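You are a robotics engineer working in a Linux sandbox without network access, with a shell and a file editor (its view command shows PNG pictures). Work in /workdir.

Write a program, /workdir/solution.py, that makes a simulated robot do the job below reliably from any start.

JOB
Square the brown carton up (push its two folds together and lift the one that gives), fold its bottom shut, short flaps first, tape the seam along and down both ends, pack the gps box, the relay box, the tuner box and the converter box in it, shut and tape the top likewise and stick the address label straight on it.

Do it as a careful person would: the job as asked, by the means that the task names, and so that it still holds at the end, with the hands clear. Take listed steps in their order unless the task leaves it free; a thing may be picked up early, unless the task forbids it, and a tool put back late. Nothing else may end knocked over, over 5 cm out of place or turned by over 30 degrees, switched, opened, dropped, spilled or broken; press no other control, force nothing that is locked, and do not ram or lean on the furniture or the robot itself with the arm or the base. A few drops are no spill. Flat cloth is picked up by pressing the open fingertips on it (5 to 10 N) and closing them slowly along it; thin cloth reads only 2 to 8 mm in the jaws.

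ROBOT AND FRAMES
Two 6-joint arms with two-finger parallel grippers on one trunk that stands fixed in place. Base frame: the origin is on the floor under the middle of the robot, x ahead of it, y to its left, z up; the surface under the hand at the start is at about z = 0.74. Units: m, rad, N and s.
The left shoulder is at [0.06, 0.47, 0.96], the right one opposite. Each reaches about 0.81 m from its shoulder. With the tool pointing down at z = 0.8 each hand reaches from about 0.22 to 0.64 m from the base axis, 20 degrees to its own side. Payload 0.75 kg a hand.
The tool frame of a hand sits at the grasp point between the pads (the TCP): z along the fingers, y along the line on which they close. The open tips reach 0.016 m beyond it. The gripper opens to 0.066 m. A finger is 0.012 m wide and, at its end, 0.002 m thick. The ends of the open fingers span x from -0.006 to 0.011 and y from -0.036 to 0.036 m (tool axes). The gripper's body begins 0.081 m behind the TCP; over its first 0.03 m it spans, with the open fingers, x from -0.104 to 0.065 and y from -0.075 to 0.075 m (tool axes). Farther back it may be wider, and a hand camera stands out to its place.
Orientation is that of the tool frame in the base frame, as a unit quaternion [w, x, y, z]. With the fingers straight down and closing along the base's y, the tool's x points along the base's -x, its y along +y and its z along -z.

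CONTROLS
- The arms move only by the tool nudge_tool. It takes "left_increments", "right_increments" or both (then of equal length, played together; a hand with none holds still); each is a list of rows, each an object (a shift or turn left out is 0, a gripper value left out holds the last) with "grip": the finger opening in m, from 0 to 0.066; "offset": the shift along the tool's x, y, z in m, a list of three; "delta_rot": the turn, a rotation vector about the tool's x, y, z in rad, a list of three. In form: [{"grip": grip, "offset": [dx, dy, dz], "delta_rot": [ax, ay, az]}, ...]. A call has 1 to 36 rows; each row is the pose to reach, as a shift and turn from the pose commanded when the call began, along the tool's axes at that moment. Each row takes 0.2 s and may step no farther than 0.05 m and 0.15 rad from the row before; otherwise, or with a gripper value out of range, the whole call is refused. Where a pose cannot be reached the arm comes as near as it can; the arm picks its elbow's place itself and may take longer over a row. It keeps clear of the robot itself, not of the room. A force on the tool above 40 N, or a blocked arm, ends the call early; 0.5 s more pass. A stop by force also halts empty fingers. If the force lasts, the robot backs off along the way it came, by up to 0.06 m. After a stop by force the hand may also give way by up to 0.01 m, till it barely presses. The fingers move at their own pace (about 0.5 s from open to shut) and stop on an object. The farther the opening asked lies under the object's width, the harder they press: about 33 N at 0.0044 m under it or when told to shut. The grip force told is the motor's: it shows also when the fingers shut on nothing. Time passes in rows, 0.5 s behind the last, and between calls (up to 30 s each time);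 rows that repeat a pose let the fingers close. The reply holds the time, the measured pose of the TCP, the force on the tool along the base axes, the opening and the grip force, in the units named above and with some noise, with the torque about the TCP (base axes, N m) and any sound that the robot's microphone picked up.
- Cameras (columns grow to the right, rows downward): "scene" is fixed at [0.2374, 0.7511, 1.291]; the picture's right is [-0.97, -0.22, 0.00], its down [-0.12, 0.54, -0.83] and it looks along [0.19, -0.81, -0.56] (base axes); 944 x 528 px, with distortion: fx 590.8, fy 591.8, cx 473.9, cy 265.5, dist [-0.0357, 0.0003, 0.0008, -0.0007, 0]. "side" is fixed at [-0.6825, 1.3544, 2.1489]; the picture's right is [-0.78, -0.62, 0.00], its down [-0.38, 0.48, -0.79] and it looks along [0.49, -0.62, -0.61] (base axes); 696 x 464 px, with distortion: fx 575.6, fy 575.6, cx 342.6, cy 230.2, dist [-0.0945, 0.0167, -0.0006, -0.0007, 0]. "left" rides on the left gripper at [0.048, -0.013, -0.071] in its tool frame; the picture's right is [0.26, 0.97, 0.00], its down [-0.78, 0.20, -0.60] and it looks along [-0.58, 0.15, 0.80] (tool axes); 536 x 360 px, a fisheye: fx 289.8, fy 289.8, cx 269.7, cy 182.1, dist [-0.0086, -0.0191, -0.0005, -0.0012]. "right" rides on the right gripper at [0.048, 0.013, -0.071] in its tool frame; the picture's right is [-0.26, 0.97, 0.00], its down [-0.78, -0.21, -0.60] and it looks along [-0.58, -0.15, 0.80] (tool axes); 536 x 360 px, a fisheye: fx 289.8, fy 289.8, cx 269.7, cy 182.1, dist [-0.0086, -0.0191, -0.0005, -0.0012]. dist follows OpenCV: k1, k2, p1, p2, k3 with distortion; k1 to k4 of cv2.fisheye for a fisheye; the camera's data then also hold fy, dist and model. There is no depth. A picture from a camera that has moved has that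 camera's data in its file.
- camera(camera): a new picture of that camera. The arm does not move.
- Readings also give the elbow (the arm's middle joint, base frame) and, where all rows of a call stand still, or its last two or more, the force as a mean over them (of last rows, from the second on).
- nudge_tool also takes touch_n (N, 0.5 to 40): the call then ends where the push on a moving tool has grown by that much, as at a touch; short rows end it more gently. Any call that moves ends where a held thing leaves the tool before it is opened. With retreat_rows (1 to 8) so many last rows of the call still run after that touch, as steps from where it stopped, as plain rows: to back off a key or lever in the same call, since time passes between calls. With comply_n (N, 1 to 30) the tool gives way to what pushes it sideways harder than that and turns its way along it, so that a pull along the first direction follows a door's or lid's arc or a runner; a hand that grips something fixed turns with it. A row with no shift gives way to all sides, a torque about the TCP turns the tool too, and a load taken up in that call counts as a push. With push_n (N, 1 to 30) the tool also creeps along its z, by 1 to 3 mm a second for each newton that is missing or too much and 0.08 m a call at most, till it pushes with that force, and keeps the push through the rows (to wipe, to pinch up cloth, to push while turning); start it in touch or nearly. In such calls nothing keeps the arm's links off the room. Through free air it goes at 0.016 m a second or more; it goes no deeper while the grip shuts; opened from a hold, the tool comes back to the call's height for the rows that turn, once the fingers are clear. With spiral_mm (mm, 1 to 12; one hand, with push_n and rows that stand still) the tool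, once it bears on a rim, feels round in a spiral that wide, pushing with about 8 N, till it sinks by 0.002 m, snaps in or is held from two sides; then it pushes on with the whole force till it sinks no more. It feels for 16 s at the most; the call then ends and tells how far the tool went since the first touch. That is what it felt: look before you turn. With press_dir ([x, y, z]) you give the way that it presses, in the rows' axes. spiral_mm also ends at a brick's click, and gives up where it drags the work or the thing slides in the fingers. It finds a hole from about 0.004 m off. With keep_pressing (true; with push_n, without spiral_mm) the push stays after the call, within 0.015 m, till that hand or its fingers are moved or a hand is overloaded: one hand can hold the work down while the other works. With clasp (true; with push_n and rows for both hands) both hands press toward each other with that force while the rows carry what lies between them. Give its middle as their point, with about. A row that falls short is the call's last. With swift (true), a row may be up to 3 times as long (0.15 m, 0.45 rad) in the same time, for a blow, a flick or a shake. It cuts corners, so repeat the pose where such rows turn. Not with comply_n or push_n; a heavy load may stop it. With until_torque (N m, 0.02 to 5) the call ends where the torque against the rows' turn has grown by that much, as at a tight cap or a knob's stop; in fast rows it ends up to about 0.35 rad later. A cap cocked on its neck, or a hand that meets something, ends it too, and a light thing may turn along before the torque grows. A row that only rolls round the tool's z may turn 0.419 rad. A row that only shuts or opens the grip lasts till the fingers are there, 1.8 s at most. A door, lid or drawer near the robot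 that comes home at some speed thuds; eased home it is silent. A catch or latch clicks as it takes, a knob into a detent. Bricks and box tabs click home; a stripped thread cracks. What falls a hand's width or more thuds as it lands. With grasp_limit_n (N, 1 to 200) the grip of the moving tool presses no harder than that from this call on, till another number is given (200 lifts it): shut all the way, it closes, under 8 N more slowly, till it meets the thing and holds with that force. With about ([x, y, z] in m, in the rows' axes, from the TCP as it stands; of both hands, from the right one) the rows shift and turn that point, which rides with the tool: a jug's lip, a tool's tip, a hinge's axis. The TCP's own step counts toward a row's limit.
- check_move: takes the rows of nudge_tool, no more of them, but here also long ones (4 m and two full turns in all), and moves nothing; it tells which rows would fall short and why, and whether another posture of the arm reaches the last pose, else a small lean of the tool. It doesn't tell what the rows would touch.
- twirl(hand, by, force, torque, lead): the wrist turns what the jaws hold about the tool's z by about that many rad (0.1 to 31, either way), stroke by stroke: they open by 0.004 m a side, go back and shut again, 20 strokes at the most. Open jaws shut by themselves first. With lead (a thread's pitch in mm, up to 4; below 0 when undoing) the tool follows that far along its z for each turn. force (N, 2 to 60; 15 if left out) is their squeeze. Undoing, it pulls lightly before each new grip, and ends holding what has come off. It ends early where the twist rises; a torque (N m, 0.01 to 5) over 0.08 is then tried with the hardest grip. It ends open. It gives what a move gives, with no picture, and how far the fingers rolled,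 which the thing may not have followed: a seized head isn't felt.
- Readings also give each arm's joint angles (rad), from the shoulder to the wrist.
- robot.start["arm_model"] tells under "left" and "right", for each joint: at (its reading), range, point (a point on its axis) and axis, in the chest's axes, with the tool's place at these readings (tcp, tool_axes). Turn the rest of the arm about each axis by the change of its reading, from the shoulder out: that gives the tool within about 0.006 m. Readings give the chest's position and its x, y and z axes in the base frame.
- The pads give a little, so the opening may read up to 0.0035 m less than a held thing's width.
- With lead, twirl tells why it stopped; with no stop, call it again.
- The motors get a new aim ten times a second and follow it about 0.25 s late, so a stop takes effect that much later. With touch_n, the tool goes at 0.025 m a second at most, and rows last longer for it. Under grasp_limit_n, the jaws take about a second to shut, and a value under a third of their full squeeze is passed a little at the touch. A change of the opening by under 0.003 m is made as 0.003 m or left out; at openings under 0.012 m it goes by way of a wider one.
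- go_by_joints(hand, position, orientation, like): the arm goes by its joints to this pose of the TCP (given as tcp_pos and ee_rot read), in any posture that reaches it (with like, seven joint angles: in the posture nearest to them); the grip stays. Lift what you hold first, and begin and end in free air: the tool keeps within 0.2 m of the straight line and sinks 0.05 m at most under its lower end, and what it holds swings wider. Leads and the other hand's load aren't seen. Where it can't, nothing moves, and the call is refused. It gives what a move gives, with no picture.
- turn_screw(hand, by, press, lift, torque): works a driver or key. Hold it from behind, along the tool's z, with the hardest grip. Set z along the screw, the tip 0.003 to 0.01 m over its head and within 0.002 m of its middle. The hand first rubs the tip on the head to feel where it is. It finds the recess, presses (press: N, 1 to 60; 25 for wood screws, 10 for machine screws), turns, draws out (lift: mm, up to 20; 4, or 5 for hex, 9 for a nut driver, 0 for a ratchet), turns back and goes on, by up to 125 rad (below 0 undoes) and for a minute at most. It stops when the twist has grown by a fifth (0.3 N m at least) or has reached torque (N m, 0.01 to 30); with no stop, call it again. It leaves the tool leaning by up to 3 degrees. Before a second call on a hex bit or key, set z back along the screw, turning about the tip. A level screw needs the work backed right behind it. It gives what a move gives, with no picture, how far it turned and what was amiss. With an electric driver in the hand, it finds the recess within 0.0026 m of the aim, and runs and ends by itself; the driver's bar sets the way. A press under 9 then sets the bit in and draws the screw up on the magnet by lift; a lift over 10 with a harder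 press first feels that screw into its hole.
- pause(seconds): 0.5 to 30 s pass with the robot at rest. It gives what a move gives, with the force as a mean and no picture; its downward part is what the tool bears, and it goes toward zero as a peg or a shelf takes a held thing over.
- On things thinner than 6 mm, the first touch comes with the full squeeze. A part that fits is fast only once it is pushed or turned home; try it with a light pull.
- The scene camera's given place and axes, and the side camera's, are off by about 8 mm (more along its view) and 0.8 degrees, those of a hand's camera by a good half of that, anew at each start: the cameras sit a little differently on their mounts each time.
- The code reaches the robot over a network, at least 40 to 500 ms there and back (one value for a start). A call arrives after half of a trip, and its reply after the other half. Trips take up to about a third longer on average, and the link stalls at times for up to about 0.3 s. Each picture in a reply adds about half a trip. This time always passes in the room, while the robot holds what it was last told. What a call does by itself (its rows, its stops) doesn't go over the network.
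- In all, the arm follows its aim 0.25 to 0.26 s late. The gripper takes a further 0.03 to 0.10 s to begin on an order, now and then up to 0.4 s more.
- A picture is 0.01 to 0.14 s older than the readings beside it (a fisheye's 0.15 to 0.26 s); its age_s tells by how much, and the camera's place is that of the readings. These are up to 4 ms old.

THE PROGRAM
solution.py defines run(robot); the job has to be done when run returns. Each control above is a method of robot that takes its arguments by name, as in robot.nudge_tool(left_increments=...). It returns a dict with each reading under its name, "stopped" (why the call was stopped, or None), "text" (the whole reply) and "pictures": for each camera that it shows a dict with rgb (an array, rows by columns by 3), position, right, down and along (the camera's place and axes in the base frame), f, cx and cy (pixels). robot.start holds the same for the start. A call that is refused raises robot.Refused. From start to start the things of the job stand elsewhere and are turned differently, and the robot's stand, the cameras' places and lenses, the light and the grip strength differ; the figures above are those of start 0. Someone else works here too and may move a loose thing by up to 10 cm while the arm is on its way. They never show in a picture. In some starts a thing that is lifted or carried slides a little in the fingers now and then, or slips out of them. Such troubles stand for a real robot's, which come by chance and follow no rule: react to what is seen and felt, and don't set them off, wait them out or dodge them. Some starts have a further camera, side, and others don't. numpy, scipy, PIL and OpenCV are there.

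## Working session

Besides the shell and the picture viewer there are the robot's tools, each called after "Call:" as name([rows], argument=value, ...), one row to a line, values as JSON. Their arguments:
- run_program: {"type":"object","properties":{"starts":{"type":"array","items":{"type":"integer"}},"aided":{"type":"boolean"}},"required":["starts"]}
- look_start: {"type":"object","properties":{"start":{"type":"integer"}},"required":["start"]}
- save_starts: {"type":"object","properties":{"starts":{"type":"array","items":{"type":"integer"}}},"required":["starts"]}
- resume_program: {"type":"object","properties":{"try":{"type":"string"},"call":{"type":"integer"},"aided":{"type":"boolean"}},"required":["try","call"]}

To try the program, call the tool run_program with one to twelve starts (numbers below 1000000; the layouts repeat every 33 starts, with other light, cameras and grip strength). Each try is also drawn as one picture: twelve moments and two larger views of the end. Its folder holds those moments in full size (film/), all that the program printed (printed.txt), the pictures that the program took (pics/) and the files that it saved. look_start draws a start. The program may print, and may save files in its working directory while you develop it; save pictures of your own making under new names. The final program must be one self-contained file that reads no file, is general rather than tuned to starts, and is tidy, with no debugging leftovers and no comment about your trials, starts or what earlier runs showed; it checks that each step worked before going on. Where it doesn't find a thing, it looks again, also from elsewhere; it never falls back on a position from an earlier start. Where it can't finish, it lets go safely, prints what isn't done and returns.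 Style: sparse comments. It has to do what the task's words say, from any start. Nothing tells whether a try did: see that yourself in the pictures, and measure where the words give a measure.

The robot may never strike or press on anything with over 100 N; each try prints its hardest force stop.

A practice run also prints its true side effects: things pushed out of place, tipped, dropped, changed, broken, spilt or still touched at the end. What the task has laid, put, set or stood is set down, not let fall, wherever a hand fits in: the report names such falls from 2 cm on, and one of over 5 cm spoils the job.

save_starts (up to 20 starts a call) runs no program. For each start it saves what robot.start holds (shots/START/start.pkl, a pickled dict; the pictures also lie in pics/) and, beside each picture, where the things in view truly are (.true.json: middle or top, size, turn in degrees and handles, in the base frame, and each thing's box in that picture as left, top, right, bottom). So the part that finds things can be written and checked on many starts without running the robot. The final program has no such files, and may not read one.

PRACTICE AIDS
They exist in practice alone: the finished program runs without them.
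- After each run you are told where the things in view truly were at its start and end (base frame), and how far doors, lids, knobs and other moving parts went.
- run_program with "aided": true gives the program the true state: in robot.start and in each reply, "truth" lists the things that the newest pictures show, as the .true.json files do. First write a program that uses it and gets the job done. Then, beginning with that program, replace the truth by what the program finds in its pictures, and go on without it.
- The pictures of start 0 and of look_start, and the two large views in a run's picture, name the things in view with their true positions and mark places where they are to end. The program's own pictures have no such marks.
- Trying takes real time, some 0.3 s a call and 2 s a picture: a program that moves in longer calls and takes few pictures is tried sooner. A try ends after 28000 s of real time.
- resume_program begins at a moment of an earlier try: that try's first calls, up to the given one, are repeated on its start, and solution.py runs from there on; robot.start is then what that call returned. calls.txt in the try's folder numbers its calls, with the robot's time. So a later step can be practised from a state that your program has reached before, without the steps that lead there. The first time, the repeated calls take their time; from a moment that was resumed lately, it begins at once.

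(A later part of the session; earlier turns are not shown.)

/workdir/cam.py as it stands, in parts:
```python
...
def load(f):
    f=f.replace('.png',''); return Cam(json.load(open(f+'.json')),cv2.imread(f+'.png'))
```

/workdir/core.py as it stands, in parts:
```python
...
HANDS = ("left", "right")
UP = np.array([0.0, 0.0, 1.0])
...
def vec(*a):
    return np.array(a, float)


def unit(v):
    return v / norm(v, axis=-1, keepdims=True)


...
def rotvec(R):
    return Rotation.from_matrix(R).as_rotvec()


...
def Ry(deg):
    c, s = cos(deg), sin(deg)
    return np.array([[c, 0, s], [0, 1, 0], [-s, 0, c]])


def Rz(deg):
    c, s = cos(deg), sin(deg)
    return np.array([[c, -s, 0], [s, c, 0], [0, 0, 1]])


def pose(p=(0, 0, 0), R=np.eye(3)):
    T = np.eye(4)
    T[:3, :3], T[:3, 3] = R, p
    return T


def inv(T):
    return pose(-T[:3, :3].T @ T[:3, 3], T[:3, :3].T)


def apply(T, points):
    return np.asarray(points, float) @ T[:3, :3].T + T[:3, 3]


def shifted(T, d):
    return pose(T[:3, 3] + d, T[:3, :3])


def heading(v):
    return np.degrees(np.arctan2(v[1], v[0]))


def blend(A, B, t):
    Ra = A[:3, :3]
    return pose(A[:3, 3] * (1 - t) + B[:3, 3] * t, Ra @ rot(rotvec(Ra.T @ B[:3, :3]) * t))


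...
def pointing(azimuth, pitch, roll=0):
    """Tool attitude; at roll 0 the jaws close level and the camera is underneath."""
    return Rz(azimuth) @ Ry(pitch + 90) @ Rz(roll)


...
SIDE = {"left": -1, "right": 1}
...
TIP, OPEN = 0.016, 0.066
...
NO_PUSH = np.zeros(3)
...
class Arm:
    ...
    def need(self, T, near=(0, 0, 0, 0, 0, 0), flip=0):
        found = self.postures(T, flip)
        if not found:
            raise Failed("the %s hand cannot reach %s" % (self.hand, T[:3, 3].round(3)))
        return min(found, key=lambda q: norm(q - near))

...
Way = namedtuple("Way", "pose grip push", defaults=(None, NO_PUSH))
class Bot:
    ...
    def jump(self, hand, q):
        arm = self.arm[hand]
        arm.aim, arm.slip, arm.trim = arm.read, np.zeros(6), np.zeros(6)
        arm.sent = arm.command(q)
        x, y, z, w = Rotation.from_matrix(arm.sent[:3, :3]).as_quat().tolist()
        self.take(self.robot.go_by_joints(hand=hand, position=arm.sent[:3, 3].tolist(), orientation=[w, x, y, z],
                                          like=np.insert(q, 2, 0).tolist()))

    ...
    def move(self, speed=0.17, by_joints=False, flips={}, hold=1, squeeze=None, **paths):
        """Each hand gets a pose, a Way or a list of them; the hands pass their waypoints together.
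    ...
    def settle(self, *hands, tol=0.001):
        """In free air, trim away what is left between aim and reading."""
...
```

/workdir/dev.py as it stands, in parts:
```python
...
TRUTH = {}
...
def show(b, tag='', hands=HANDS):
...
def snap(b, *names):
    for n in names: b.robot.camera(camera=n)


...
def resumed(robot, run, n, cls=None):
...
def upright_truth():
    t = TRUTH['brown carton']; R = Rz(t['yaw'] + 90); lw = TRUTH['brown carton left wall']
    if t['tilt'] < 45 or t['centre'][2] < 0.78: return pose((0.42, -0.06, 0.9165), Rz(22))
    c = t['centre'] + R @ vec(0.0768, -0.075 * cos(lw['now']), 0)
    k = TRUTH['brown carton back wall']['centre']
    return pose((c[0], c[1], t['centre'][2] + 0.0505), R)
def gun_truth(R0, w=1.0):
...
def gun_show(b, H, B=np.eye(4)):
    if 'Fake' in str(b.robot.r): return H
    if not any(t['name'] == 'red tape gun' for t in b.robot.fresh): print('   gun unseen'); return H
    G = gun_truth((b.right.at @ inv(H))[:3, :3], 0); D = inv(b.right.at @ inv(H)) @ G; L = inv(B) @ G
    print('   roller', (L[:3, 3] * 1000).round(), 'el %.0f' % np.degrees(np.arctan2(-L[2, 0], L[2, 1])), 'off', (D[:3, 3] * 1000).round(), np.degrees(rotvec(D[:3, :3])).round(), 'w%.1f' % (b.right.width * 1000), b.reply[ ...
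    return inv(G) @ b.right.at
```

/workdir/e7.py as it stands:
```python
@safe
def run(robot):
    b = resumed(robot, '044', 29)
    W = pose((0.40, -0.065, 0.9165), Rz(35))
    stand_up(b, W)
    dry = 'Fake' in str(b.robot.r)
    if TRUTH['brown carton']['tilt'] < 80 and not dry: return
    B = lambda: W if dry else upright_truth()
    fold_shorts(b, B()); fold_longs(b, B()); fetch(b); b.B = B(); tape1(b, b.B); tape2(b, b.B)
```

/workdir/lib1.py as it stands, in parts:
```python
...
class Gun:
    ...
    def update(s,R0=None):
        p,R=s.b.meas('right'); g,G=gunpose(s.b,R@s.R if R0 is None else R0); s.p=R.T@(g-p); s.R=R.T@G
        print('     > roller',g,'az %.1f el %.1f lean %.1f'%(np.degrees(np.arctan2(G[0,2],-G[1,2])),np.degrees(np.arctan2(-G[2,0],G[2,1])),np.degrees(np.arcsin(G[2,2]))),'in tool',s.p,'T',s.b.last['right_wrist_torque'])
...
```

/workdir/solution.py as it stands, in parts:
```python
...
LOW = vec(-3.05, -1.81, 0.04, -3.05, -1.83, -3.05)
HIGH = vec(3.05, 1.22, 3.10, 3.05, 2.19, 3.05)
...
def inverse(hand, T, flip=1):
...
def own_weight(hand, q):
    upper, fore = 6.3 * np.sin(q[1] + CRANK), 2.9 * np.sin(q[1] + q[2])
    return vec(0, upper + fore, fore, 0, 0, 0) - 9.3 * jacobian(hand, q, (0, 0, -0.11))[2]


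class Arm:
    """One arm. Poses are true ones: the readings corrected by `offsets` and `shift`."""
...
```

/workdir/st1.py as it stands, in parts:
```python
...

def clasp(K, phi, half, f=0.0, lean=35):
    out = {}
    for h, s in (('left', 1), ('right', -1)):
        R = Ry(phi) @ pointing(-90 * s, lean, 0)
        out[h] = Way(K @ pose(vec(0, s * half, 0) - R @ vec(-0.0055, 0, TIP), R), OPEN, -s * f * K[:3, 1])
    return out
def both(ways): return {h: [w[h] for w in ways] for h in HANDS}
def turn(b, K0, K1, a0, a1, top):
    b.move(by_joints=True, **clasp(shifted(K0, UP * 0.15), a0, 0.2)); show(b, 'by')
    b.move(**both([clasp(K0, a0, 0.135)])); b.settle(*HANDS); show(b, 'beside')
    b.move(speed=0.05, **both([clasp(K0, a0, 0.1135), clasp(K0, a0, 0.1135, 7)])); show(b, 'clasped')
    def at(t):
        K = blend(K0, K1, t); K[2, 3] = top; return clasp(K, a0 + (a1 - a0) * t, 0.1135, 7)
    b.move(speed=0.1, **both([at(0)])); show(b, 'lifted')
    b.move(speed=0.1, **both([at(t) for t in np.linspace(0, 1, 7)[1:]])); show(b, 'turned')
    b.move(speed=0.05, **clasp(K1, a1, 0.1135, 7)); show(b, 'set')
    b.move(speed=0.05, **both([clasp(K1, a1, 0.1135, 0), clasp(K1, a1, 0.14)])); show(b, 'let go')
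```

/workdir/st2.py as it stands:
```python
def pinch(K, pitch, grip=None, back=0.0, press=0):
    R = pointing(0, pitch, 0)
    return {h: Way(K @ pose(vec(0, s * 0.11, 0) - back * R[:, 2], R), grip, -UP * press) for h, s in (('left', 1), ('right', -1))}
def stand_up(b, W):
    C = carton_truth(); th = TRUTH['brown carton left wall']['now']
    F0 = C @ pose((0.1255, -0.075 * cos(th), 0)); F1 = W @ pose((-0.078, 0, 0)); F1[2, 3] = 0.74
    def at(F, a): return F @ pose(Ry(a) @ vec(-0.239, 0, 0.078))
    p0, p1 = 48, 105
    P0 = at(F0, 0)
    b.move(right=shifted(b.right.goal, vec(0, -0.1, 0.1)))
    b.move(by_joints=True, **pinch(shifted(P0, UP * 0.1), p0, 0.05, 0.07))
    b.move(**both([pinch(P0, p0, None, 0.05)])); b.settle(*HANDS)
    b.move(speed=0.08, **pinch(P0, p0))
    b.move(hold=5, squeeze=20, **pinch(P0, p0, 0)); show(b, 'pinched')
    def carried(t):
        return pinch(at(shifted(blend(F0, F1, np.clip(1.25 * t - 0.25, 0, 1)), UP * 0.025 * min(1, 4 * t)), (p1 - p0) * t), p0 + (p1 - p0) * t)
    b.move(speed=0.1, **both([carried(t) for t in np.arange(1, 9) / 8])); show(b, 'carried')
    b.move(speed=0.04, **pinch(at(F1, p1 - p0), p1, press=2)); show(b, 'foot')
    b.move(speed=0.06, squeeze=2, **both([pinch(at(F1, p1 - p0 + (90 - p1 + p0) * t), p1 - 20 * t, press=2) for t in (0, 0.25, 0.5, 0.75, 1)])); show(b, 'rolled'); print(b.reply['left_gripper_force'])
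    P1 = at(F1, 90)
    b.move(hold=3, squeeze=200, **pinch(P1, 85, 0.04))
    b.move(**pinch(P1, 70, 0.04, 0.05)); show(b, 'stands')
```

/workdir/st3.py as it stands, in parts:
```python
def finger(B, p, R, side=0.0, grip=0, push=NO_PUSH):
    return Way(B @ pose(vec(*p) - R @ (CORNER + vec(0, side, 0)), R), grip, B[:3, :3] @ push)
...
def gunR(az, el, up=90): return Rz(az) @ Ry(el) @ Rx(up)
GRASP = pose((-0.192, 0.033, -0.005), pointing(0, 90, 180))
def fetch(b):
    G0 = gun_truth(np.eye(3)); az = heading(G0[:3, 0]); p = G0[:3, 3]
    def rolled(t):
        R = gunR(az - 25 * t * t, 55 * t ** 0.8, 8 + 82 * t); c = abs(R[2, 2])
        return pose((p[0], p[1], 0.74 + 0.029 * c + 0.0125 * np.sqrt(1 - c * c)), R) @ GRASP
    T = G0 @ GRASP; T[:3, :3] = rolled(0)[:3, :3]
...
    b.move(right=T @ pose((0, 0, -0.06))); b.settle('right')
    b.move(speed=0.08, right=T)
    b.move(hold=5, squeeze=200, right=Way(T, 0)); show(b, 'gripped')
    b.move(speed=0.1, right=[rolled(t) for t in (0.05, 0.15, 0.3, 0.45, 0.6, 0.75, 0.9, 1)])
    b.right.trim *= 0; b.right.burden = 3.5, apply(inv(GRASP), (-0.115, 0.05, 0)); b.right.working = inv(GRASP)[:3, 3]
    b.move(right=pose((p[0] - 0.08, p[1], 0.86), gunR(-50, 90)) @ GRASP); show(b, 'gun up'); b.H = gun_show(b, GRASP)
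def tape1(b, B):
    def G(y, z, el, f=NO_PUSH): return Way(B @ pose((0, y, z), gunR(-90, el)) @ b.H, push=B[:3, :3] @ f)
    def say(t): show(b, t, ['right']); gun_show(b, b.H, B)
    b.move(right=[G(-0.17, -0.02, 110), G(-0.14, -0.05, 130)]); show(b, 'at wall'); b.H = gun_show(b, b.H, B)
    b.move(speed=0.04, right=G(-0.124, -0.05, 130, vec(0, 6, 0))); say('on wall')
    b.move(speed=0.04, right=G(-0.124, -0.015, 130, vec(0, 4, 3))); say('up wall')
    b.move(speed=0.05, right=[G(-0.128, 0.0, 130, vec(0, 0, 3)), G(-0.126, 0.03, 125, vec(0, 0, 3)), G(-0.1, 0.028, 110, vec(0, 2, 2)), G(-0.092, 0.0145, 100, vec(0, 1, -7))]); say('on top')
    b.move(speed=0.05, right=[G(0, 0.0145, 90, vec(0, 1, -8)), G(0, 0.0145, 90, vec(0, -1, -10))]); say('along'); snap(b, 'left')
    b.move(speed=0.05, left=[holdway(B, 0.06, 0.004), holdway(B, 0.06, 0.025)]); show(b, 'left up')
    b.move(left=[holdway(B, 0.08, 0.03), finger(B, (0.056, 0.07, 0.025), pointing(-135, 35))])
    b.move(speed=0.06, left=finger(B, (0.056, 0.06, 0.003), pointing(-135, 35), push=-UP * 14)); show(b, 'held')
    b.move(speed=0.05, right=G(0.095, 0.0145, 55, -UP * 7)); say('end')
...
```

```bash
cd /workdir; python3 - <<'EOF'
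s=open('st2.py').read()
a=s.index("    b.move(speed=0.04, **pinch(at(F1, p1 - p0)"); e=s.index("    b.move(hold=3, squeeze=200")
s=s[:a]+'''    P1 = at(F1, 90); foot = at(F1, p1 - p0)
    b.move(speed=0.04, **pinch(foot, p1, press=3)); show(b, 'foot')
    b.move(speed=0.06, squeeze=2, **both([pinch(blend(foot, P1, 0.4), p1 - 3, press=3)])); show(b, 'half')
    b.move(speed=0.06, **both([pinch(P1, 92, press=2)])); show(b, 'rolled')
'''+s[e:]
open('st2.py','w').write(s)
s=open('e7.py').read()
s=s.replace("    stand_up(b, W)\n    dry = 'Fake' in str(b.robot.r)\n","""    dry = 'Fake' in str(b.robot.r)
    for h, y in (('left', 0.08), ('right', -0.14)) if not dry else ():
        for p in (40, 30, 20):
            o = []
            for x in (0.28, 0.31, 0.34, 0.37):
                D = inv(b.arm[h].sent) @ pose((x, y, 0.818), pointing(0, p))
                t = b.robot.r.check_move(**{h + '_increments': [{'offset': D[:3, 3].tolist(), 'delta_rot': rotvec(D[:3, :3]).tolist()}]})['text']; o.append('short' in t and 'no row' not in t.lower()); b.robot.n += 1
            print(h, p, o, t[:150] if p == 30 else '')
    stand_up(b, W)
""")
open('e7.py','w').write(s)
EOF
./mk st1.py st2.py st3.py e7.py; python3 dry.py 044 29 | cut -c1-150 | grep -v '\[[0-9]* t'
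```

```text
left moment 13.0@14 |q4|min 0.01@29 q3max 1.64@43 q5max 2.05@10
right moment 12.9@29 |q4|min 0.50@95 q3max 2.99@67 q5max 2.21@10
```

Call:
resume_program(try="044_start34", call=29, aided=true)

```text
start 34: the program ran to its end; ended at 188 s after 75 calls; force stops 0; side effects: pc carton back bottom is still touched; pc gun is still touched; pc gun does not stay where it was left; picture: runs/084_start34/film.png
truly, at the start (base frame, m): brown carton middle [0.462, 0.041, 0.742], turned -86.0 degrees; gps box middle [0.508, 0.296, 0.76], turned 106.0 degrees; brown carton inside top [0.418, 0.038, 0.818], turned -86.0 degrees; relay box middle [0.475, 0.381, 0.757], turned 106.0 degrees; tuner box middle [0.39, 0.26, 0.756], turned 106.0 degrees; converter box middle [0.358, 0.347, 0.762], turned 106.0 degrees; address label middle [0.334, -0.519, 0.815], turned -104.0 degrees; brown carton back bottom flap middle [0.385, -0.115, 0.751], turned to 0.0 degrees (shut 90.0, open 0.0); brown carton front bottom flap middle [0.373, 0.034, 0.742], turned to 0.0 degrees (shut 90.0, open 0.0); brown carton left bottom flap middle [0.375, 0.07, 0.748], turned to 0.0 degrees (shut 90.0, open 0.0); brown carton right bottom flap middle [0.392, -0.15, 0.744], turned to -0.0 degrees (shut 90.0, open 0.0); black order tray middle [0.43, 0.321, 0.747], turned 106.0 degrees; brown carton back wall middle [0.474, -0.108, 0.751], turned to 178.0 degrees (shut 90.0, open 0.0); brown carton left wall middle [0.459, 0.076, 0.748], turned to 2.0 degrees (shut 90.0, open 0.0); brown carton left top flap middle [0.544, 0.083, 0.748], turned to 0.0 degrees (shut 90.0, open 0.0); brown carton back top flap middle [0.562, -0.101, 0.751], turned to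 0.0 degrees (shut 90.0, open 0.0)
truly, at the end (base frame, m): brown carton middle [0.355, -0.086, 0.866], turned -54.0 degrees; gps box middle [0.508, 0.296, 0.76], turned 106.0 degrees; brown carton inside top [0.417, -0.04, 0.911], turned -54.0 degrees; relay box middle [0.475, 0.381, 0.757], turned 106.0 degrees; tuner box middle [0.39, 0.26, 0.756], turned 106.0 degrees; converter box middle [0.358, 0.347, 0.762], turned 106.0 degrees; address label middle [0.334, -0.519, 0.815], turned -104.0 degrees; brown carton left bottom flap middle [0.374, 0.016, 0.913], turned to 90.8 degrees (shut 90.0, open 0.0); brown carton back bottom flap middle [0.452, -0.023, 0.917], turned to 90.3 degrees (shut 90.0, open 0.0); red tape gun middle [0.303, 0.115, 0.99], turned -58.0 degrees; brown carton back wall middle [0.483, 0.0, 0.866], turned to 92.6 degrees (shut 90.0, open 0.0); brown carton left wall middle [0.353, 0.047, 0.866], turned to 87.4 degrees (shut 90.0, open 0.0); brown carton front bottom flap middle [0.386, -0.063, 0.917], turned to 90.3 degrees (shut 90.0, open 0.0); brown carton right bottom flap middle [0.464, -0.101, 0.913], turned to 90.4 degrees (shut 90.0, open 0.0); brown carton left top flap middle [0.353, 0.047, 0.781], turned to 0.0 degrees (shut 90.0, open 0.0); brown carton back top flap middle [0.48, -0.002, 0.778], turned to 4.4 degrees (shut 90.0, open 0.0)
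truly, parts that move: brown carton back bottom flap turns from 90 (shut) to 0 (open) degrees: 0 at the start, -0.3 to 90.3 on the way, 90.3 at the end; brown carton front bottom flap turns from 90 (shut) to 0 (open) degrees: 0 at the start, -1.4 to 90.3 on the way, 90.3 at the end; brown carton left bottom flap turns from 90 (shut) to 0 (open) degrees: 0 at the start, -0.4 to 150 on the way, 90.8 at the end; brown carton right bottom flap turns from 90 (shut) to 0 (open) degrees: -0 at the start, -0.6 to 149.3 on the way, 90.4 at the end; brown carton back wall turns from 90 (shut) to 0 (open) degrees: 178 at the start, 89 to 178 on the way, 92.6 at the end; brown carton left wall turns from 90 (shut) to 0 (open) degrees: 2 at the start, 2 to 91 on the way, 87.4 at the end; brown carton left top flap turns from 90 (shut) to 0 (open) degrees: 0 at the start, 0 to 0 on the way, 0 at the end; brown carton back top flap turns from 90 (shut) to 0 (open) degrees: 0 at the start, 0 to 5.1 on the way, 4.4 at the end
stands [65 t83] l0,0,1 F-4,7,-2 r1,-1,0 F4,3,1 | lw=89 352,-95,866 y-55 t90
by [67 t89] l0,-1,1 F2,-3,0 r0,1,0 F-8,-1,-1 |
shorts in [68 t94] l1,-2,4 F3,-5,3 r6,-6,3 F-5,10,-2 | fbf=-1 lbf=150 lw=87 rbf=148 347,-88,867 y-54 t90
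shorts off [70 t110] l0,-2,2 F0,0,-3 r0,1,1 F0,0,-2 | lbf=92 rbf=92 349,-89,866 y-54 t90
beside [74 t115] l-1,0,0 F-1,3,0 r0,-1,0 F7,4,-1 | ftf=1
22 [75 t117] l2,3,-8 F-2,-2,13 r1,-1,-5 F7,4,8 | kbf=15 fbf=13 ftf=2 lbf=91 rbf=90 349,-90,866 y-54 t90
50 [76 t118] l-15,-7,-2 F3,1,9 r1,-1,-16 F0,-1,13 | kbf=37 fbf=53 ftf=1 lw=88 349,-89,866 y-54 t90
90 [77 t120] l-1,1,0 F1,-1,13 r0,1,1 F-2,-1,14 | kbf=90 fbf=90 lw=87 356,-85,866 y-54 t90
open [79 t125] l3,3,1 F-2,-1,7 r0,1,2 F-1,0,13 | 355,-86,866 y-54 t90
both [80 t126] l2,0,1 F-2,2,18 r0,1,2 F-1,0,14 |
off [81 t129] l1,0,1 F0,1,17 r-2,3,-1 F-6,-1,-1 | ftf=3
gripped [88 t144] l1,0,0 F0,1,17 r0,0,1 F-3,-1,5 |
gun up [90 t151] l1,0,1 F-1,0,18 r0,0,1 F4,-1,-7 |
   roller [ 498. -355.  858.] el 90 off [  1.   0. -10.] [-0.  3. -0.] w21.9 [0.08, -0.02, 0.06]
at wall [91 t154] l1,0,1 F0,0,17 r0,0,-1 F0,0,-3 |
   roller [  -2. -138.  -52.] el 130 off [ 3. -1.  2.] [ 0. -0. -0.] w21.9 [-0.19, -0.03, 0.01]
on wall [92 t155] r1,-1,3 F7,-4,-7 |
   roller [   2. -126.  -56.] el 129 off [ 0.  7. -4.] [-0.  1.  2.] w21.9 [-0.52, -0.45, 0.04]
EXTRA rip
up wall [93 t157] r0,-2,-2 F3,-3,-7 |
   roller [   8. -126.  -17.] el 128 off [ 1. 13. -7.] [-0.  2.  4.] w22.5 [-0.49, -0.44, 0.01]
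EXTRA rip
on top [94 t163] r0,0,2 F4,2,3 |
   roller [  8. -86.  15.] el 101 off [-1. -3. -8.] [-1.  3. -0.] w21.6 [0.27, 0.17, 0.01]
EXTRA rip, rip
along [95 t166] r-3,3,2 F-2,-3,5 |
   roller [-1.  0. 14.] el 91 off [-1. -5.  2.] [-0.  0. -1.] w21.6 [0.34, 0.29, 0.0]
left up [97 t169] l0,2,0 F0,0,-3 r-3,2,2 F-1,-1,5 |
held [99 t175] l1,0,1 F-3,2,16 r-3,2,3 F0,-2,5 | ktf=4
EXTRA rip, rip, rip
end [100 t180] r-2,2,4 F0,-5,3 |
   roller [-8. 90. 15.] el 53 off [-2.  4.  8.] [ 0. -2.  1.] w21.6 [-0.33, -0.3, 0.12]
out [101 t183] r16,-6,1 F0,-6,-4 |
   roller [-16. 160.  20.] el 53 off [-3.  1.  8.] [ 0. -2.  1.] w21.6 [0.23, 0.22, 0.11]
over [102 t185] r-1,0,9 F-1,-6,-4 |
   roller [ -8. 144. -27.] el 44 off [-3. -1.  5.] [ 0. -1.  0.] w21.6 [0.26, 0.25, 0.09]
EXTRA rip
on wall [103 t186] r-8,2,11 F-1,9,-5 |
   roller [ -5. 124. -30.] el 41 off [-4. -7.  6.] [ 0. -1. -2.] w22.2 [0.61, 0.48, 0.0]
down [104 t188] r-8,4,9 F-1,2,-2 |
   roller [ -6. 127. -59.] el 43 off [ -5. -11.   7.] [ 0. -1. -3.] w22.2 [0.63, 0.48, 0.04]
```

```bash
cd /workdir; head -12 runs/084*/printed.txt | cut -c1-220; cat > e7.py <<'EOF'
def lookat(arm, eye, target, roll=0):
    d = unit(vec(*target) - vec(*eye)); s = -SIDE[arm.hand]
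    M = np.column_stack([[0.26 * s, 0.97, 0], [-0.78, 0.2 * s, -0.6], [-0.58, 0.15 * s, 0.8]]); U, _, V = np.linalg.svd(M); M = U @ V
    r = unit(np.cross(d, UP)); C = np.column_stack([r, np.cross(d, r), d]) @ Rz(roll)
    return pose(eye, C) @ inv(pose((0.048, -0.013 * s, -0.071), M))
@safe
def run(robot):
    b = resumed(robot, '084', 104); B = b.B
    def G(y, z, el, f=NO_PUSH, x=0): return Way(B @ pose((x, y, z), gunR(-90, el)) @ b.H, push=B[:3, :3] @ f)
    def say(t): show(b, t, ['right']); gun_show(b, b.H, B)
    b.move(speed=0.04, right=G(0.125, -0.045, 50, vec(0, -4, -2))); say('50')
    b.move(speed=0.04, right=G(0.127, -0.045, 57, vec(0, -3, -2))); say('57')
    b.move(speed=0.04, right=G(0.14, -0.045, 57)); say('off')
    b.move(speed=0.04, right=G(0.155, -0.04, 57)); say('off')
    b.move(speed=0.08, right=[G(0.14, 0.04, 60), G(0.0, 0.06, 80), G(-0.2, 0.06, 90)]); show(b, 'up')
    b.move(left=[finger(B, (0.056, 0.07, 0.04), pointing(-135, 35)), finger(B, (0.0, 0.17, 0.08), pointing(-90, 35))]); show(b, 'off'); snap(b, 'scene')
    b.move(by_joints=True, left=lookat(b.left, apply(B, (0, 0.24, 0.08)), apply(B, (0, 0.11, -0.02)), 180)); snap(b, 'left'); show(b, 'seen')
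    b.move(right=G(-0.2, -0.05, 90, x=0.06)); snap(b, 'right'); show(b, 'seen')
EOF
./mk st1.py st2.py st3.py e7.py; python3 dry.py 084 104 | cut -c1-150 | grep -v '\[[0-9]* t'
```

```text
left 40 [True, False, False, False] 
left 30 [True, False, False, False] every row is in reach
left 20 [True, True, False, False] 
right 40 [True, False, False, False] 
right 30 [True, False, False, False] every row is in reach
right 20 [True, True, False, False] 
pinched [59 t70] l-2,-1,1 F-1,2,4 r-1,-1,-1 F-2,-4,1 | lbf=2 lw=89 411,-33,742 y-86 t0
carried [60 t74] l1,0,3 F4,-7,0 r1,1,0 F-4,-2,-3 | lbf=1 lw=90 rbf=-1 280,-148,869 y-56 t57
foot [61 t76] l1,0,1 F3,-9,5 r0,2,0 F-1,0,3 | lbf=0 lw=91 rbf=-0 280,-149,844 y-56 t58
half [62 t78] l5,2,-2 F2,-8,6 r0,1,0 F-5,-3,2 | lw=89 306,-129,852 y-54 t68
rolled [63 t80] l1,-2,3 F5,-7,2 r0,1,2 F-6,-4,-2 | lw=90 348,-99,866 y-55 t88
stands [65 t83] l0,0,1 F-4,7,-2 r1,-1,0 F4,3,1 | lw=89 352,-95,866 y-55 t90
left moment 11.5@14 |q4|min 0.12@14 q3max 1.17@14 q5max 1.76@14
right moment 12.9@0 |q4|min 0.23@6 q3max 1.48@6 q5max 2.03@0
```

Call:
resume_program(try="084_start34", call=104, aided=true)

```text
start 34: the program ran to its end; ended at 210 s after 11 calls; force stops 0; side effects: pc gun is still touched; picture: runs/085_start34/film.png
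truly, at the start (base frame, m): brown carton middle [0.462, 0.041, 0.742], turned -86.0 degrees; gps box middle [0.508, 0.296, 0.76], turned 106.0 degrees; brown carton inside top [0.418, 0.038, 0.818], turned -86.0 degrees; relay box middle [0.475, 0.381, 0.757], turned 106.0 degrees; tuner box middle [0.39, 0.26, 0.756], turned 106.0 degrees; converter box middle [0.358, 0.347, 0.762], turned 106.0 degrees; address label middle [0.334, -0.519, 0.815], turned -104.0 degrees; brown carton back bottom flap middle [0.385, -0.115, 0.751], turned to 0.0 degrees (shut 90.0, open 0.0); brown carton front bottom flap middle [0.373, 0.034, 0.742], turned to 0.0 degrees (shut 90.0, open 0.0); brown carton left bottom flap middle [0.375, 0.07, 0.748], turned to 0.0 degrees (shut 90.0, open 0.0); brown carton right bottom flap middle [0.392, -0.15, 0.744], turned to -0.0 degrees (shut 90.0, open 0.0); black order tray middle [0.43, 0.321, 0.747], turned 106.0 degrees; brown carton back wall middle [0.474, -0.108, 0.751], turned to 178.0 degrees (shut 90.0, open 0.0); brown carton left wall middle [0.459, 0.076, 0.748], turned to 2.0 degrees (shut 90.0, open 0.0); brown carton left top flap middle [0.544, 0.083, 0.748], turned to 0.0 degrees (shut 90.0, open 0.0); brown carton back top flap middle [0.562, -0.101, 0.751], turned to 0.0 degrees (shut 90.0, open 0.0)
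truly, at the end (base frame, m): brown carton middle [0.353, -0.088, 0.866], turned -54.0 degrees; gps box middle [0.508, 0.296, 0.76], turned 106.0 degrees; brown carton inside top [0.415, -0.042, 0.911], turned -54.0 degrees; relay box middle [0.475, 0.381, 0.757], turned 106.0 degrees; tuner box middle [0.39, 0.26, 0.756], turned 106.0 degrees; converter box middle [0.358, 0.347, 0.762], turned 106.0 degrees; address label middle [0.334, -0.519, 0.815], turned -104.0 degrees; red tape gun middle [0.615, -0.209, 1.006], turned 70.0 degrees; brown carton left wall middle [0.35, 0.045, 0.866], turned to 87.4 degrees (shut 90.0, open 0.0); brown carton left bottom flap middle [0.372, 0.014, 0.913], turned to 90.8 degrees (shut 90.0, open 0.0); brown carton left top flap middle [0.35, 0.045, 0.782], turned to 0.0 degrees (shut 90.0, open 0.0); brown carton front bottom flap middle [0.384, -0.065, 0.917], turned to 90.3 degrees (shut 90.0, open 0.0); brown carton back bottom flap middle [0.45, -0.025, 0.917], turned to 90.3 degrees (shut 90.0, open 0.0); brown carton back wall middle [0.48, -0.002, 0.866], turned to 92.6 degrees (shut 90.0, open 0.0); brown carton right bottom flap middle [0.461, -0.103, 0.913], turned to 90.3 degrees (shut 90.0, open 0.0); brown carton front top flap middle [0.354, -0.087, 0.778], turned to 2.0 degrees (shut 90.0, open 0.0)
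truly, parts that move: brown carton back bottom flap turns from 90 (shut) to 0 (open) degrees: 0 at the start, -0.3 to 90.3 on the way, 90.3 at the end; brown carton front bottom flap turns from 90 (shut) to 0 (open) degrees: 0 at the start, -1.4 to 90.3 on the way, 90.3 at the end; brown carton left bottom flap turns from 90 (shut) to 0 (open) degrees: 0 at the start, -0.4 to 150 on the way, 90.8 at the end; brown carton right bottom flap turns from 90 (shut) to 0 (open) degrees: -0 at the start, -0.6 to 149.3 on the way, 90.3 at the end; brown carton back wall turns from 90 (shut) to 0 (open) degrees: 178 at the start, 89 to 178 on the way, 92.6 at the end; brown carton left wall turns from 90 (shut) to 0 (open) degrees: 2 at the start, 2 to 91 on the way, 87.4 at the end; brown carton left top flap turns from 90 (shut) to 0 (open) degrees: 0 at the start, 0 to 0 on the way, 0 at the end; brown carton back top flap turns from 90 (shut) to 0 (open) degrees: 0 at the start, 0 to 5.1 on the way, 4.4 at the end
EXTRA snap
50 [105 t190] r-7,2,12 F0,9,-6 | kbf=90 ktf=4 fbf=90 lbf=91 lw=87 rbf=90 355,-86,866 y-54 t90
   roller [ -8. 128. -59.] el 52 off [ -4. -11.   7.] [ 0. -1. -3.] w22.2 [0.6, 0.3, -0.13]
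57 [106 t191] r-3,1,8 F1,9,-4 |
   roller [ -8. 132. -53.] el 58 off [ -5. -11.   8.] [ 0. -1. -3.] w22.2 [0.38, 0.25, -0.07]
off [107 t192] r1,1,1 F0,-6,-4 |
   roller [-10. 151. -48.] el 59 off [ -4. -11.   9.] [ 0. -2. -3.] w22.2 [0.17, 0.08, 0.12]
off [108 t194] r1,0,2 F0,-7,-4 |
   roller [ -7. 166. -43.] el 60 off [-4. -9.  6.] [ 0. -1. -2.] w22.2 [0.2, 0.08, 0.14]
up [109 t202] l0,1,1 F-1,1,15 r-1,1,0 F-4,-2,-5 |
off [110 t206] l0,3,-2 F2,-4,0 r-1,1,-1 F-3,-1,-5 | ftf=2 353,-88,866 y-54 t90
seen [113 t208] l-2,1,-3 F-3,3,1 r-1,1,0 F-3,-1,-5 |
seen [115 t210] l-2,1,-3 F-2,3,-1 r0,2,1 F-4,-2,-4 |
```

```bash
cd /workdir; python3 - <<'EOF'
import cv2,glob,numpy as np
r=sorted(glob.glob('runs/*'))[-1]
fs=sorted(glob.glob(r+'/pics/*.png'))[-3:]; print(fs)
g=lambda a:(255*(a/255.)**0.7).astype('uint8')
a=cv2.resize(g(cv2.imread(fs[0])[120:330,400:680]),(480,360),interpolation=cv2.INTER_CUBIC)
cv2.imwrite('v/a.png',np.hstack([a]+[g(cv2.imread(f)) for f in fs[1:]]))
EOF
```

```text
['runs/085_start34/pics/140_scene.png', 'runs/085_start34/pics/142_left.png', 'runs/085_start34/pics/144_right.png']
```

View /workdir/v/a.png

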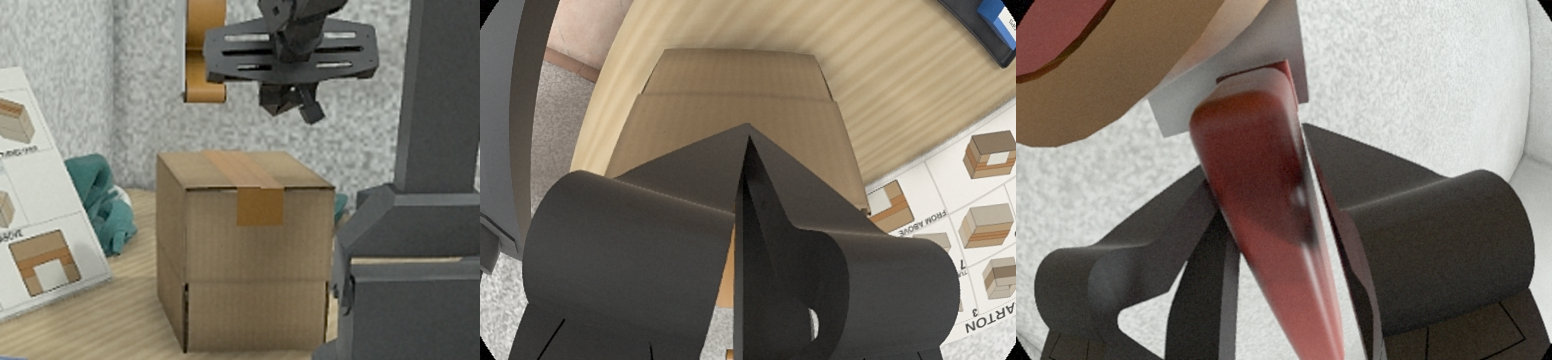

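```bash
cd /workdir
python3 - <<'EOF'
s=open('st3.py').read()
a=s.index("def fetch(b):"); e=s.index("def tape1")
s=s[:a]+'''def rolled(G0, t):
    az, p = heading(G0[:3, 0]), G0[:3, 3]
    R = gunR(az - 25 * t * t, 55 * t ** 0.8, 8 + 82 * t); c = abs(R[2, 2])
    return pose((p[0], p[1], 0.74 + 0.029 * c + 0.0125 * np.sqrt(1 - c * c)), R)
def gun_up(G0): return pose((G0[0, 3] - 0.08, G0[1, 3], 0.86), gunR(-50, 90))
def fetch(b):
    G0 = b.G0 = gun_truth(np.eye(3))
    T = G0 @ GRASP; T[:3, :3] = (rolled(G0, 0) @ GRASP)[:3, :3]
    b.move(right=Way(pose((0.4, -0.34, 0.98), pointing(25, 60, 0)), 0.055), by_joints=True)
    b.jump('right', b.right.need(T @ pose((0, 0, -0.19)), b.right.aim, -1))
    b.move(right=T @ pose((0, 0, -0.06))); b.settle('right')
    b.move(speed=0.08, right=T)
    b.move(hold=5, squeeze=200, right=Way(T, 0)); show(b, 'gripped')
    b.move(speed=0.1, right=[rolled(G0, t) @ GRASP for t in (0.05, 0.15, 0.3, 0.45, 0.6, 0.75, 0.9, 1)])
    b.right.trim *= 0; b.right.burden = 3.5, apply(inv(GRASP), (-0.115, 0.05, 0)); b.right.working = inv(GRASP)[:3, 3]
    b.move(right=gun_up(G0) @ GRASP); show(b, 'gun up'); b.H = gun_show(b, GRASP)
def put_back(b):
    G0 = b.G0
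    b.move(right=[gun_up(G0) @ b.H, shifted(rolled(G0, 1), UP * 0.03) @ b.H]); show(b, 'above', ['right'])
    b.move(speed=0.06, right=shifted(rolled(G0, 1), UP * 0.002) @ b.H); show(b, 'touch', ['right'])
    b.right.burden, b.right.working = None, vec(0, 0, TIP)
    b.move(speed=0.1, right=[rolled(G0, t) @ b.H for t in (0.9, 0.75, 0.6, 0.45, 0.3, 0.15, 0.05, 0)]); show(b, 'lying', ['right'])
    b.move(speed=0.05, hold=3, right=Way(shifted(b.right.goal, -UP * 0.002), 0.055))
    b.move(right=b.right.goal @ pose((0, 0, -0.19)))
    b.jump('right', b.right.need(pose((0.4, -0.34, 0.98), pointing(25, 60, 0)))); show(b, 'free')
'''+s[e:]
open('st3.py','w').write(s)
s=open('st2.py').read()
a=s.index("def clasp("); e=s.index("def both(")
s=s[:a]+'''def clasp(K, phi, half, f=0.0, lean=35):
    out = {}
    for h, s in (('left', 1), ('right', -1)):
        R = Ry(phi) @ pointing(-90 * s, lean, 0)
        out[h] = Way(K @ pose(vec(0, s * half, 0) - R @ vec(0.0025 - 0.008 * np.clip(lean / 10, -1, 1), 0, TIP), R), OPEN, -s * f * K[:3, 1])
    return out
'''+s[e:]
a=s.index("def turn("); e=s.index("def pinch(")
s=s[:a]+'''def turn_over(b, B, W, a0=172):
    K0 = B @ pose((0, 0, -0.07)); K1 = W.copy(); K1[2, 3] = 0.74 + 0.0018 + 0.07
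    sg = np.sign(a0)
    b.move(by_joints=True, **clasp(shifted(K0, UP * 0.12), a0, 0.19, 0, -30)); show(b, 'by')
    b.move(**both([clasp(K0, a0, 0.135, 0, -30)])); b.settle(*HANDS); show(b, 'beside')
    b.move(speed=0.05, **both([clasp(K0, a0, 0.112, 0, -30), clasp(K0, a0, 0.112, 8, -30)])); show(b, 'clasped')
    def at(t):
        K = blend(K0, K1, t); K[2, 3] = 0.89; return clasp(K, a0 - sg * 180 * t, 0.112, 8, -30 + 70 * t)
    b.move(speed=0.1, **both([at(0)])); show(b, 'lifted')
    b.move(speed=0.1, **both([at(t) for t in np.linspace(0, 1, 13)[1:]])); show(b, 'turned')
    a1 = a0 - sg * 180
    b.move(speed=0.06, **clasp(K1, a1, 0.112, 8, 40)); show(b, 'set')
    b.move(speed=0.05, **both([clasp(K1, a1, 0.112, 0, 40), clasp(K1, a1, 0.14, 0, 40)])); show(b, 'let go')
    b.move(**clasp(shifted(K1, UP * 0.15), a1, 0.19, 0, 40)); show(b, 'off')
'''+s[e:]
s+='''def lookat(arm, eye, target, roll=0):
    d = unit(vec(*target) - vec(*eye)); s = -SIDE[arm.hand]
    M = np.column_stack([[0.26 * s, 0.97, 0], [-0.78, 0.2 * s, -0.6], [-0.58, 0.15 * s, 0.8]]); U, _, V = np.linalg.svd(M); M = U @ V
    r = unit(np.cross(d, UP)); C = np.column_stack([r, np.cross(d, r), d]) @ Rz(roll)
    return pose(eye, C) @ inv(pose((0.048, -0.013 * s, -0.071), M))
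'''
open('st2.py','w').write(s)
EOF
cat > e7.py <<'EOF'
@safe
def run(robot):
    b = resumed(robot, '085', 110); B = b.B = upright_truth()
    S = pickle.load(open(glob.glob('/workdir/runs/044*/states.pkl')[0], 'rb')); keep = TRUTH['red tape gun']
    TRUTH['red tape gun'] = S[-1][3]['red tape gun']; b.G0 = gun_truth(np.eye(3)); TRUTH['red tape gun'] = keep
    put_back(b); print(b.G0[:3, 3], gun_truth(np.eye(3))[:3, 3])
    b.move(by_joints=True, **{h: finger(B, (0, s * 0.15, -0.005), pointing(-90 * s, 20), grip=OPEN) for h, s in (('left', 1), ('right', -1))}); snap(b, 'left', 'right'); show(b, 'seen')
    turn_over(b, B, pose((0.40, -0.065, 0.74), Rz(35)), A0)
A0 = 172
EOF
for a in 172 -172 188 -188; do sed -i "s/^A0 = .*/A0 = $a/" e7.py; ./mk st1.py st2.py st3.py e7.py; echo $a; python3 dry.py 085 110 | cut -c1-150 | grep -v '\[[0-9]* t'; done
```

```text
172
[ 0.5698 -0.3607  0.769 ] [ 0.5418 -0.1977  0.978 ]
['410,run', '610,run'] NameError: name 'turn_over' is not defined
left moment 7.3@14 |q4|min 0.02@14 q3max 0.33@14 q5max 0.37@14
right moment 13.9@14 |q4|min 0.46@0 q3max 2.99@11 q5max 1.97@14
-172
[ 0.5698 -0.3607  0.769 ] [ 0.5418 -0.1977  0.978 ]
['410,run', '610,run'] NameError: name 'turn_over' is not defined
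left moment 7.3@14 |q4|min 0.02@14 q3max 0.33@14 q5max 0.37@14
right moment 13.9@14 |q4|min 0.46@0 q3max 2.99@11 q5max 1.97@14
188
[ 0.5698 -0.3607  0.769 ] [ 0.5418 -0.1977  0.978 ]
['410,run', '610,run'] NameError: name 'turn_over' is not defined
left moment 7.3@14 |q4|min 0.02@14 q3max 0.33@14 q5max 0.37@14
right moment 13.9@14 |q4|min 0.46@0 q3max 2.99@11 q5max 1.97@14
-188
[ 0.5698 -0.3607  0.769 ] [ 0.5418 -0.1977  0.978 ]
['410,run', '610,run'] NameError: name 'turn_over' is not defined
left moment 7.3@14 |q4|min 0.02@14 q3max 0.33@14 q5max 0.37@14
right moment 13.9@14 |q4|min 0.46@0 q3max 2.99@11 q5max 1.97@14Traceback (most recent call last):
  File "<stdin>", line 31, in <module>
ValueError: substring not found
```

```bash
cd /workdir; grep -n "^def " st1.py st2.py | tr '\n' ' '; python3 - <<'EOF'
s=open('st1.py').read()
s=s[:s.index("def clasp(")]+"def both(ways): return {h: [w[h] for w in ways] for h in HANDS}\n"
open('st1.py','w').write(s)
s=open('st2.py').read()
s=s[s.index("def pinch("):]
s+='''def clasp(K, phi, half, f=0.0, lean=35):
    out = {}
    for h, s in (('left', 1), ('right', -1)):
        R = Ry(phi) @ pointing(-90 * s, lean, 0)
        out[h] = Way(K @ pose(vec(0, s * half, 0) - R @ vec(0.0025 - 0.008 * np.clip(lean / 10, -1, 1), 0, TIP), R), OPEN, -s * f * K[:3, 1])
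    return out
def turn_over(b, B, W, a0=172):
    K0 = B @ pose((0, 0, -0.07)); K1 = W.copy(); K1[2, 3] = 0.74 + 0.0018 + 0.07
    sg = np.sign(a0)
    b.move(by_joints=True, **clasp(shifted(K0, UP * 0.12), a0, 0.19, 0, -30)); show(b, 'by')
    b.move(**both([clasp(K0, a0, 0.135, 0, -30)])); b.settle(*HANDS); show(b, 'beside')
    b.move(speed=0.05, **both([clasp(K0, a0, 0.112, 0, -30), clasp(K0, a0, 0.112, 8, -30)])); show(b, 'clasped')
    def at(t):
        K = blend(K0, K1, t); K[2, 3] = 0.89; return clasp(K, a0 - sg * 180 * t, 0.112, 8, -30 + 70 * t)
    b.move(speed=0.1, **both([at(0)])); show(b, 'lifted')
    b.move(speed=0.1, **both([at(t) for t in np.linspace(0, 1, 13)[1:]])); show(b, 'turned')
    a1 = a0 - sg * 180
    b.move(speed=0.06, **clasp(K1, a1, 0.112, 8, 40)); show(b, 'set')
    b.move(speed=0.05, **both([clasp(K1, a1, 0.112, 0, 40), clasp(K1, a1, 0.14, 0, 40)])); show(b, 'let go')
    b.move(**clasp(shifted(K1, UP * 0.15), a1, 0.19, 0, 40)); show(b, 'off')
def lookat(arm, eye, target, roll=0):
    d = unit(vec(*target) - vec(*eye)); s = -SIDE[arm.hand]
    M = np.column_stack([[0.26 * s, 0.97, 0], [-0.78, 0.2 * s, -0.6], [-0.58, 0.15 * s, 0.8]]); U, _, V = np.linalg.svd(M); M = U @ V
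    r = unit(np.cross(d, UP)); C = np.column_stack([r, np.cross(d, r), d]) @ Rz(roll)
    return pose(eye, C) @ inv(pose((0.048, -0.013 * s, -0.071), M))
'''
open('st2.py','w').write(s)
EOF
for a in 172 -172; do sed -i "s/^A0 = .*/A0 = $a/" e7.py; ./mk st1.py st2.py st3.py e7.py; echo $a; for h in left right; do Q="$h 14 100" python3 dry.py 085 110 | cut -c1-150 | grep -v '\[[0-9]* t' | awk 'NR%2==0 || /run/'; done; done
```

```text
st1.py:2:def edge(p, R): return pose(p - R @ CORNER, R) st1.py:3:def cp(T): return apply(T, CORNER) st1.py:4:def cz(a): return cp(a.at)[2] st1.py:5:def creep(b, h, z): st1.py:11:def square(b): st1.py:47:def clasp(K, phi, half, f=0.0, lean=35): st1.py:53:def both(ways): return {h: [w[h] for w in ways] for h in HANDS} st1.py:54:def turn(b, K0, K1, a0, a1, top): st2.py:1:def pinch(K, pitch, grip=None, back=0.0, press=0): st2.py:4:def stand_up(b, W): 172
['410,run', '619,run', '525,turn_over', '282,move', '300,leg', '180,follow', '175,need'] <run_path>.Failed: the right hand cannot reach [ 0.482 -0.161
right moment 13.9@14 |q4|min 0.46@0 q3max 2.99@11 q5max 1.97@14
15 [ 0.97  0.03  2.29  0.21 -0.25 -0.23]
19 [ 1.01  0.13  2.38  0.14 -0.56  0.29]
19 [ 1.02  0.05  2.4   0.31 -0.46  1.  ]
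19 [ 1.04 -0.04  2.41  0.48 -0.35  1.71]
19 [ 1.06 -0.12  2.43  0.65 -0.25  2.41]
['410,run', '619,run', '525,turn_over', '282,move', '300,leg', '180,follow', '175,need'] <run_path>.Failed: the right hand cannot reach [ 0.482 -0.161
right moment 13.9@14 |q4|min 0.46@0 q3max 2.99@11 q5max 1.97@14
15 [ 0.31  0.1   1.81  0.38  0.98 -0.67]
15 [ 0.27  0.59  1.28  0.77  1.42 -1.34]
15 [ 0.24  1.04  0.77  1.14  1.83 -1.97]
19 [ 0.23  1.    0.74  1.11  1.84 -1.3 ]
19 [ 0.22  0.99  0.72  1.09  1.84 -0.63]
19 [0.2  0.97 0.69 1.06 1.85 0.04]
19 [0.19 0.96 0.67 1.04 1.85 0.7 ]
26 [0.28 1.03 1.   1.   1.57 0.86]
-172
['410,run', '619,run', '519,turn_over', '282,move', '297,leg', '175,need'] <run_path>.Failed: the right hand cannot reach [ 0.54  -0.215  0.965]
right moment 13.9@14 |q4|min 0.46@0 q3max 2.99@11 q5max 1.97@14
15 [ 0.97  0.03  2.29  0.21 -0.25 -0.23]
['410,run', '619,run', '519,turn_over', '282,move', '297,leg', '175,need'] <run_path>.Failed: the right hand cannot reach [ 0.54  -0.215  0.965]
right moment 13.9@14 |q4|min 0.46@0 q3max 2.99@11 q5max 1.97@14
15 [ 0.31  0.1   1.81  0.38  0.98 -0.67]
15 [ 0.27  0.59  1.28  0.77  1.42 -1.34]
15 [ 0.24  1.04  0.77  1.14  1.83 -1.97]
```

```bash
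cd /workdir; cat > an3.py <<'EOF'
import runpy,numpy as np,itertools
G=runpy.run_path('/workdir/solution.py'); globals().update(G)
arms={h:Arm(h) for h in HANDS}
def path(h,a0,sg,l0,l1,psi,c,cm):
    K0=pose((*c,0.846),Rz(35)); K1=pose((*c,0.812),Rz(35)); out=[clasp(K0,a0,0.14,0,l0)[h].pose]
    for t in np.linspace(0,1,31):
        w=min(1,3*t,3*(1-t)); K=pose((c[0]+cm*w,c[1],0.89),Rz(35+(psi-35)*w)); out.append(clasp(K,a0+sg*180*t,0.112,0,l0+(l1-l0)*t)[h].pose)
    return out+[clasp(K1,a0+sg*180,0.14,0,l1)[h].pose]
def score(h,P):
    best=(-9,)
    for f in (1,-1):
        qs=[inverse(h,T,f) for T in P]
        if any(q is None for q in qs): continue
        qs=np.array(qs); m=min((HIGH-qs).min(),(qs-LOW).min()); step=np.abs(np.diff(qs[1:-1],axis=0)).max()
        if step>0.6: continue
        best=max(best,(round(m,2),f,round(np.abs(qs[:,4]).min(),2),round(max(own_weight(h,q)[1] for q in qs[::4]),1)))
    return best
for sg in (1,-1):
  for e in (-25,0,25):
    for mode in ('under','over'):
      for psi in (35,10):
        l0,l1=(-30,38) if mode=='under' else (30,-50)
        a0=e+(180 if mode=='under' else 0)
        r=[score(h,path(h,a0,sg,l0,l1,psi,(0.40,-0.065),0)) for h in HANDS]
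        if r[0][0]>0 or r[1][0]>0: print(sg,e,mode,psi,[tuple(map(float,x)) for x in r])
EOF
python3 an3.py
```

```text
1 -25 under 10 [(-9.0,), (0.27, -1.0, 1.19, 12.4)]
1 -25 over 35 [(0.46, -1.0, 0.51, 9.5), (0.14, 1.0, 1.02, 13.3)]
1 -25 over 10 [(0.5, -1.0, 0.51, 9.8), (0.36, 1.0, 0.97, 12.3)]
1 0 under 10 [(-9.0,), (0.17, -1.0, 1.22, 13.2)]
1 0 over 35 [(-9.0,), (0.11, 1.0, 1.26, 13.6)]
1 0 over 10 [(-9.0,), (0.27, 1.0, 1.04, 13.1)]
1 25 under 35 [(0.56, -1.0, 0.32, 9.0), (-0.23, -1.0, 1.57, 14.1)]
1 25 under 10 [(0.54, -1.0, 0.36, 10.0), (-0.09, -1.0, 1.26, 14.1)]
1 25 over 35 [(-9.0,), (0.01, 1.0, 1.44, 14.2)]
1 25 over 10 [(0.32, 1.0, 0.21, 9.9), (0.01, 1.0, 1.11, 14.2)]
-1 -25 under 35 [(0.56, -1.0, 0.37, 9.0), (0.1, 1.0, 1.24, 13.7)]
-1 -25 under 10 [(0.57, -1.0, 0.32, 10.0), (0.32, 1.0, 1.24, 12.4)]
-1 -25 over 10 [(-9.0,), (0.24, -1.0, 1.02, 12.3)]
-1 0 under 35 [(-9.0,), (0.02, 1.0, 1.5, 14.0)]
-1 0 under 10 [(-9.0,), (0.26, 1.0, 1.37, 13.2)]
-1 0 over 10 [(-9.0,), (0.14, -1.0, 1.37, 13.1)]
-1 25 under 10 [(0.3, 1.0, 0.38, 10.4), (-0.0, 1.0, 1.4, 14.1)]
-1 25 over 35 [(0.46, -1.0, 0.42, 9.2), (-9.0,)]
-1 25 over 10 [(0.43, -1.0, 0.42, 10.7), (-0.21, -1.0, 1.45, 14.2)]
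```

```bash
cd /workdir; python3 - <<'EOF'
s=open('st2.py').read()
s=s.replace("def turn_over(b, B, W, a0=172):","def turn_over(b, B, W, a0=157):")
s=s.replace("b.move(by_joints=True, **clasp(shifted(K0","b.move(by_joints=True, flips={'left': -1, 'right': 1}, **clasp(shifted(K0")
s=s.replace("K = blend(K0, K1, t); K[2, 3] = 0.89;","K = blend(K0, K1, t) @ pose(R=Rz(-22 * min(1, 3 * t, 3 - 3 * t))); K[2, 3] = 0.89;")
s=s.replace("-30 + 70 * t","-30 + 68 * t").replace(", 40))",", 38))").replace("0, 40), clasp","0, 38), clasp").replace("0, 40)]","0, 38)]")
open('st2.py','w').write(s)
s=open('e7.py').read()
s=s.replace(", A0)",")").replace("A0 = -172\n","").replace("pointing(-90 * s, 20), grip=OPEN","pointing(-90 * s - 15 * (s < 0), 35), grip=OPEN").replace("(0, s * 0.15, -0.005)","(0, s * 0.14, -0.005)")
open('e7.py','w').write(s)
EOF
./mk st1.py st2.py st3.py e7.py; python3 dry.py 085 110 | cut -c1-150 | grep -v '\[[0-9]* t'
```

```text
[ 0.5698 -0.3607  0.769 ] [ 0.5418 -0.1977  0.978 ]
left moment 9.8@32 |q4|min 0.01@14 q3max 1.61@46 q5max 2.42@24
right moment 13.4@18 |q4|min 0.46@0 q3max 2.99@11 q5max 2.73@42
```

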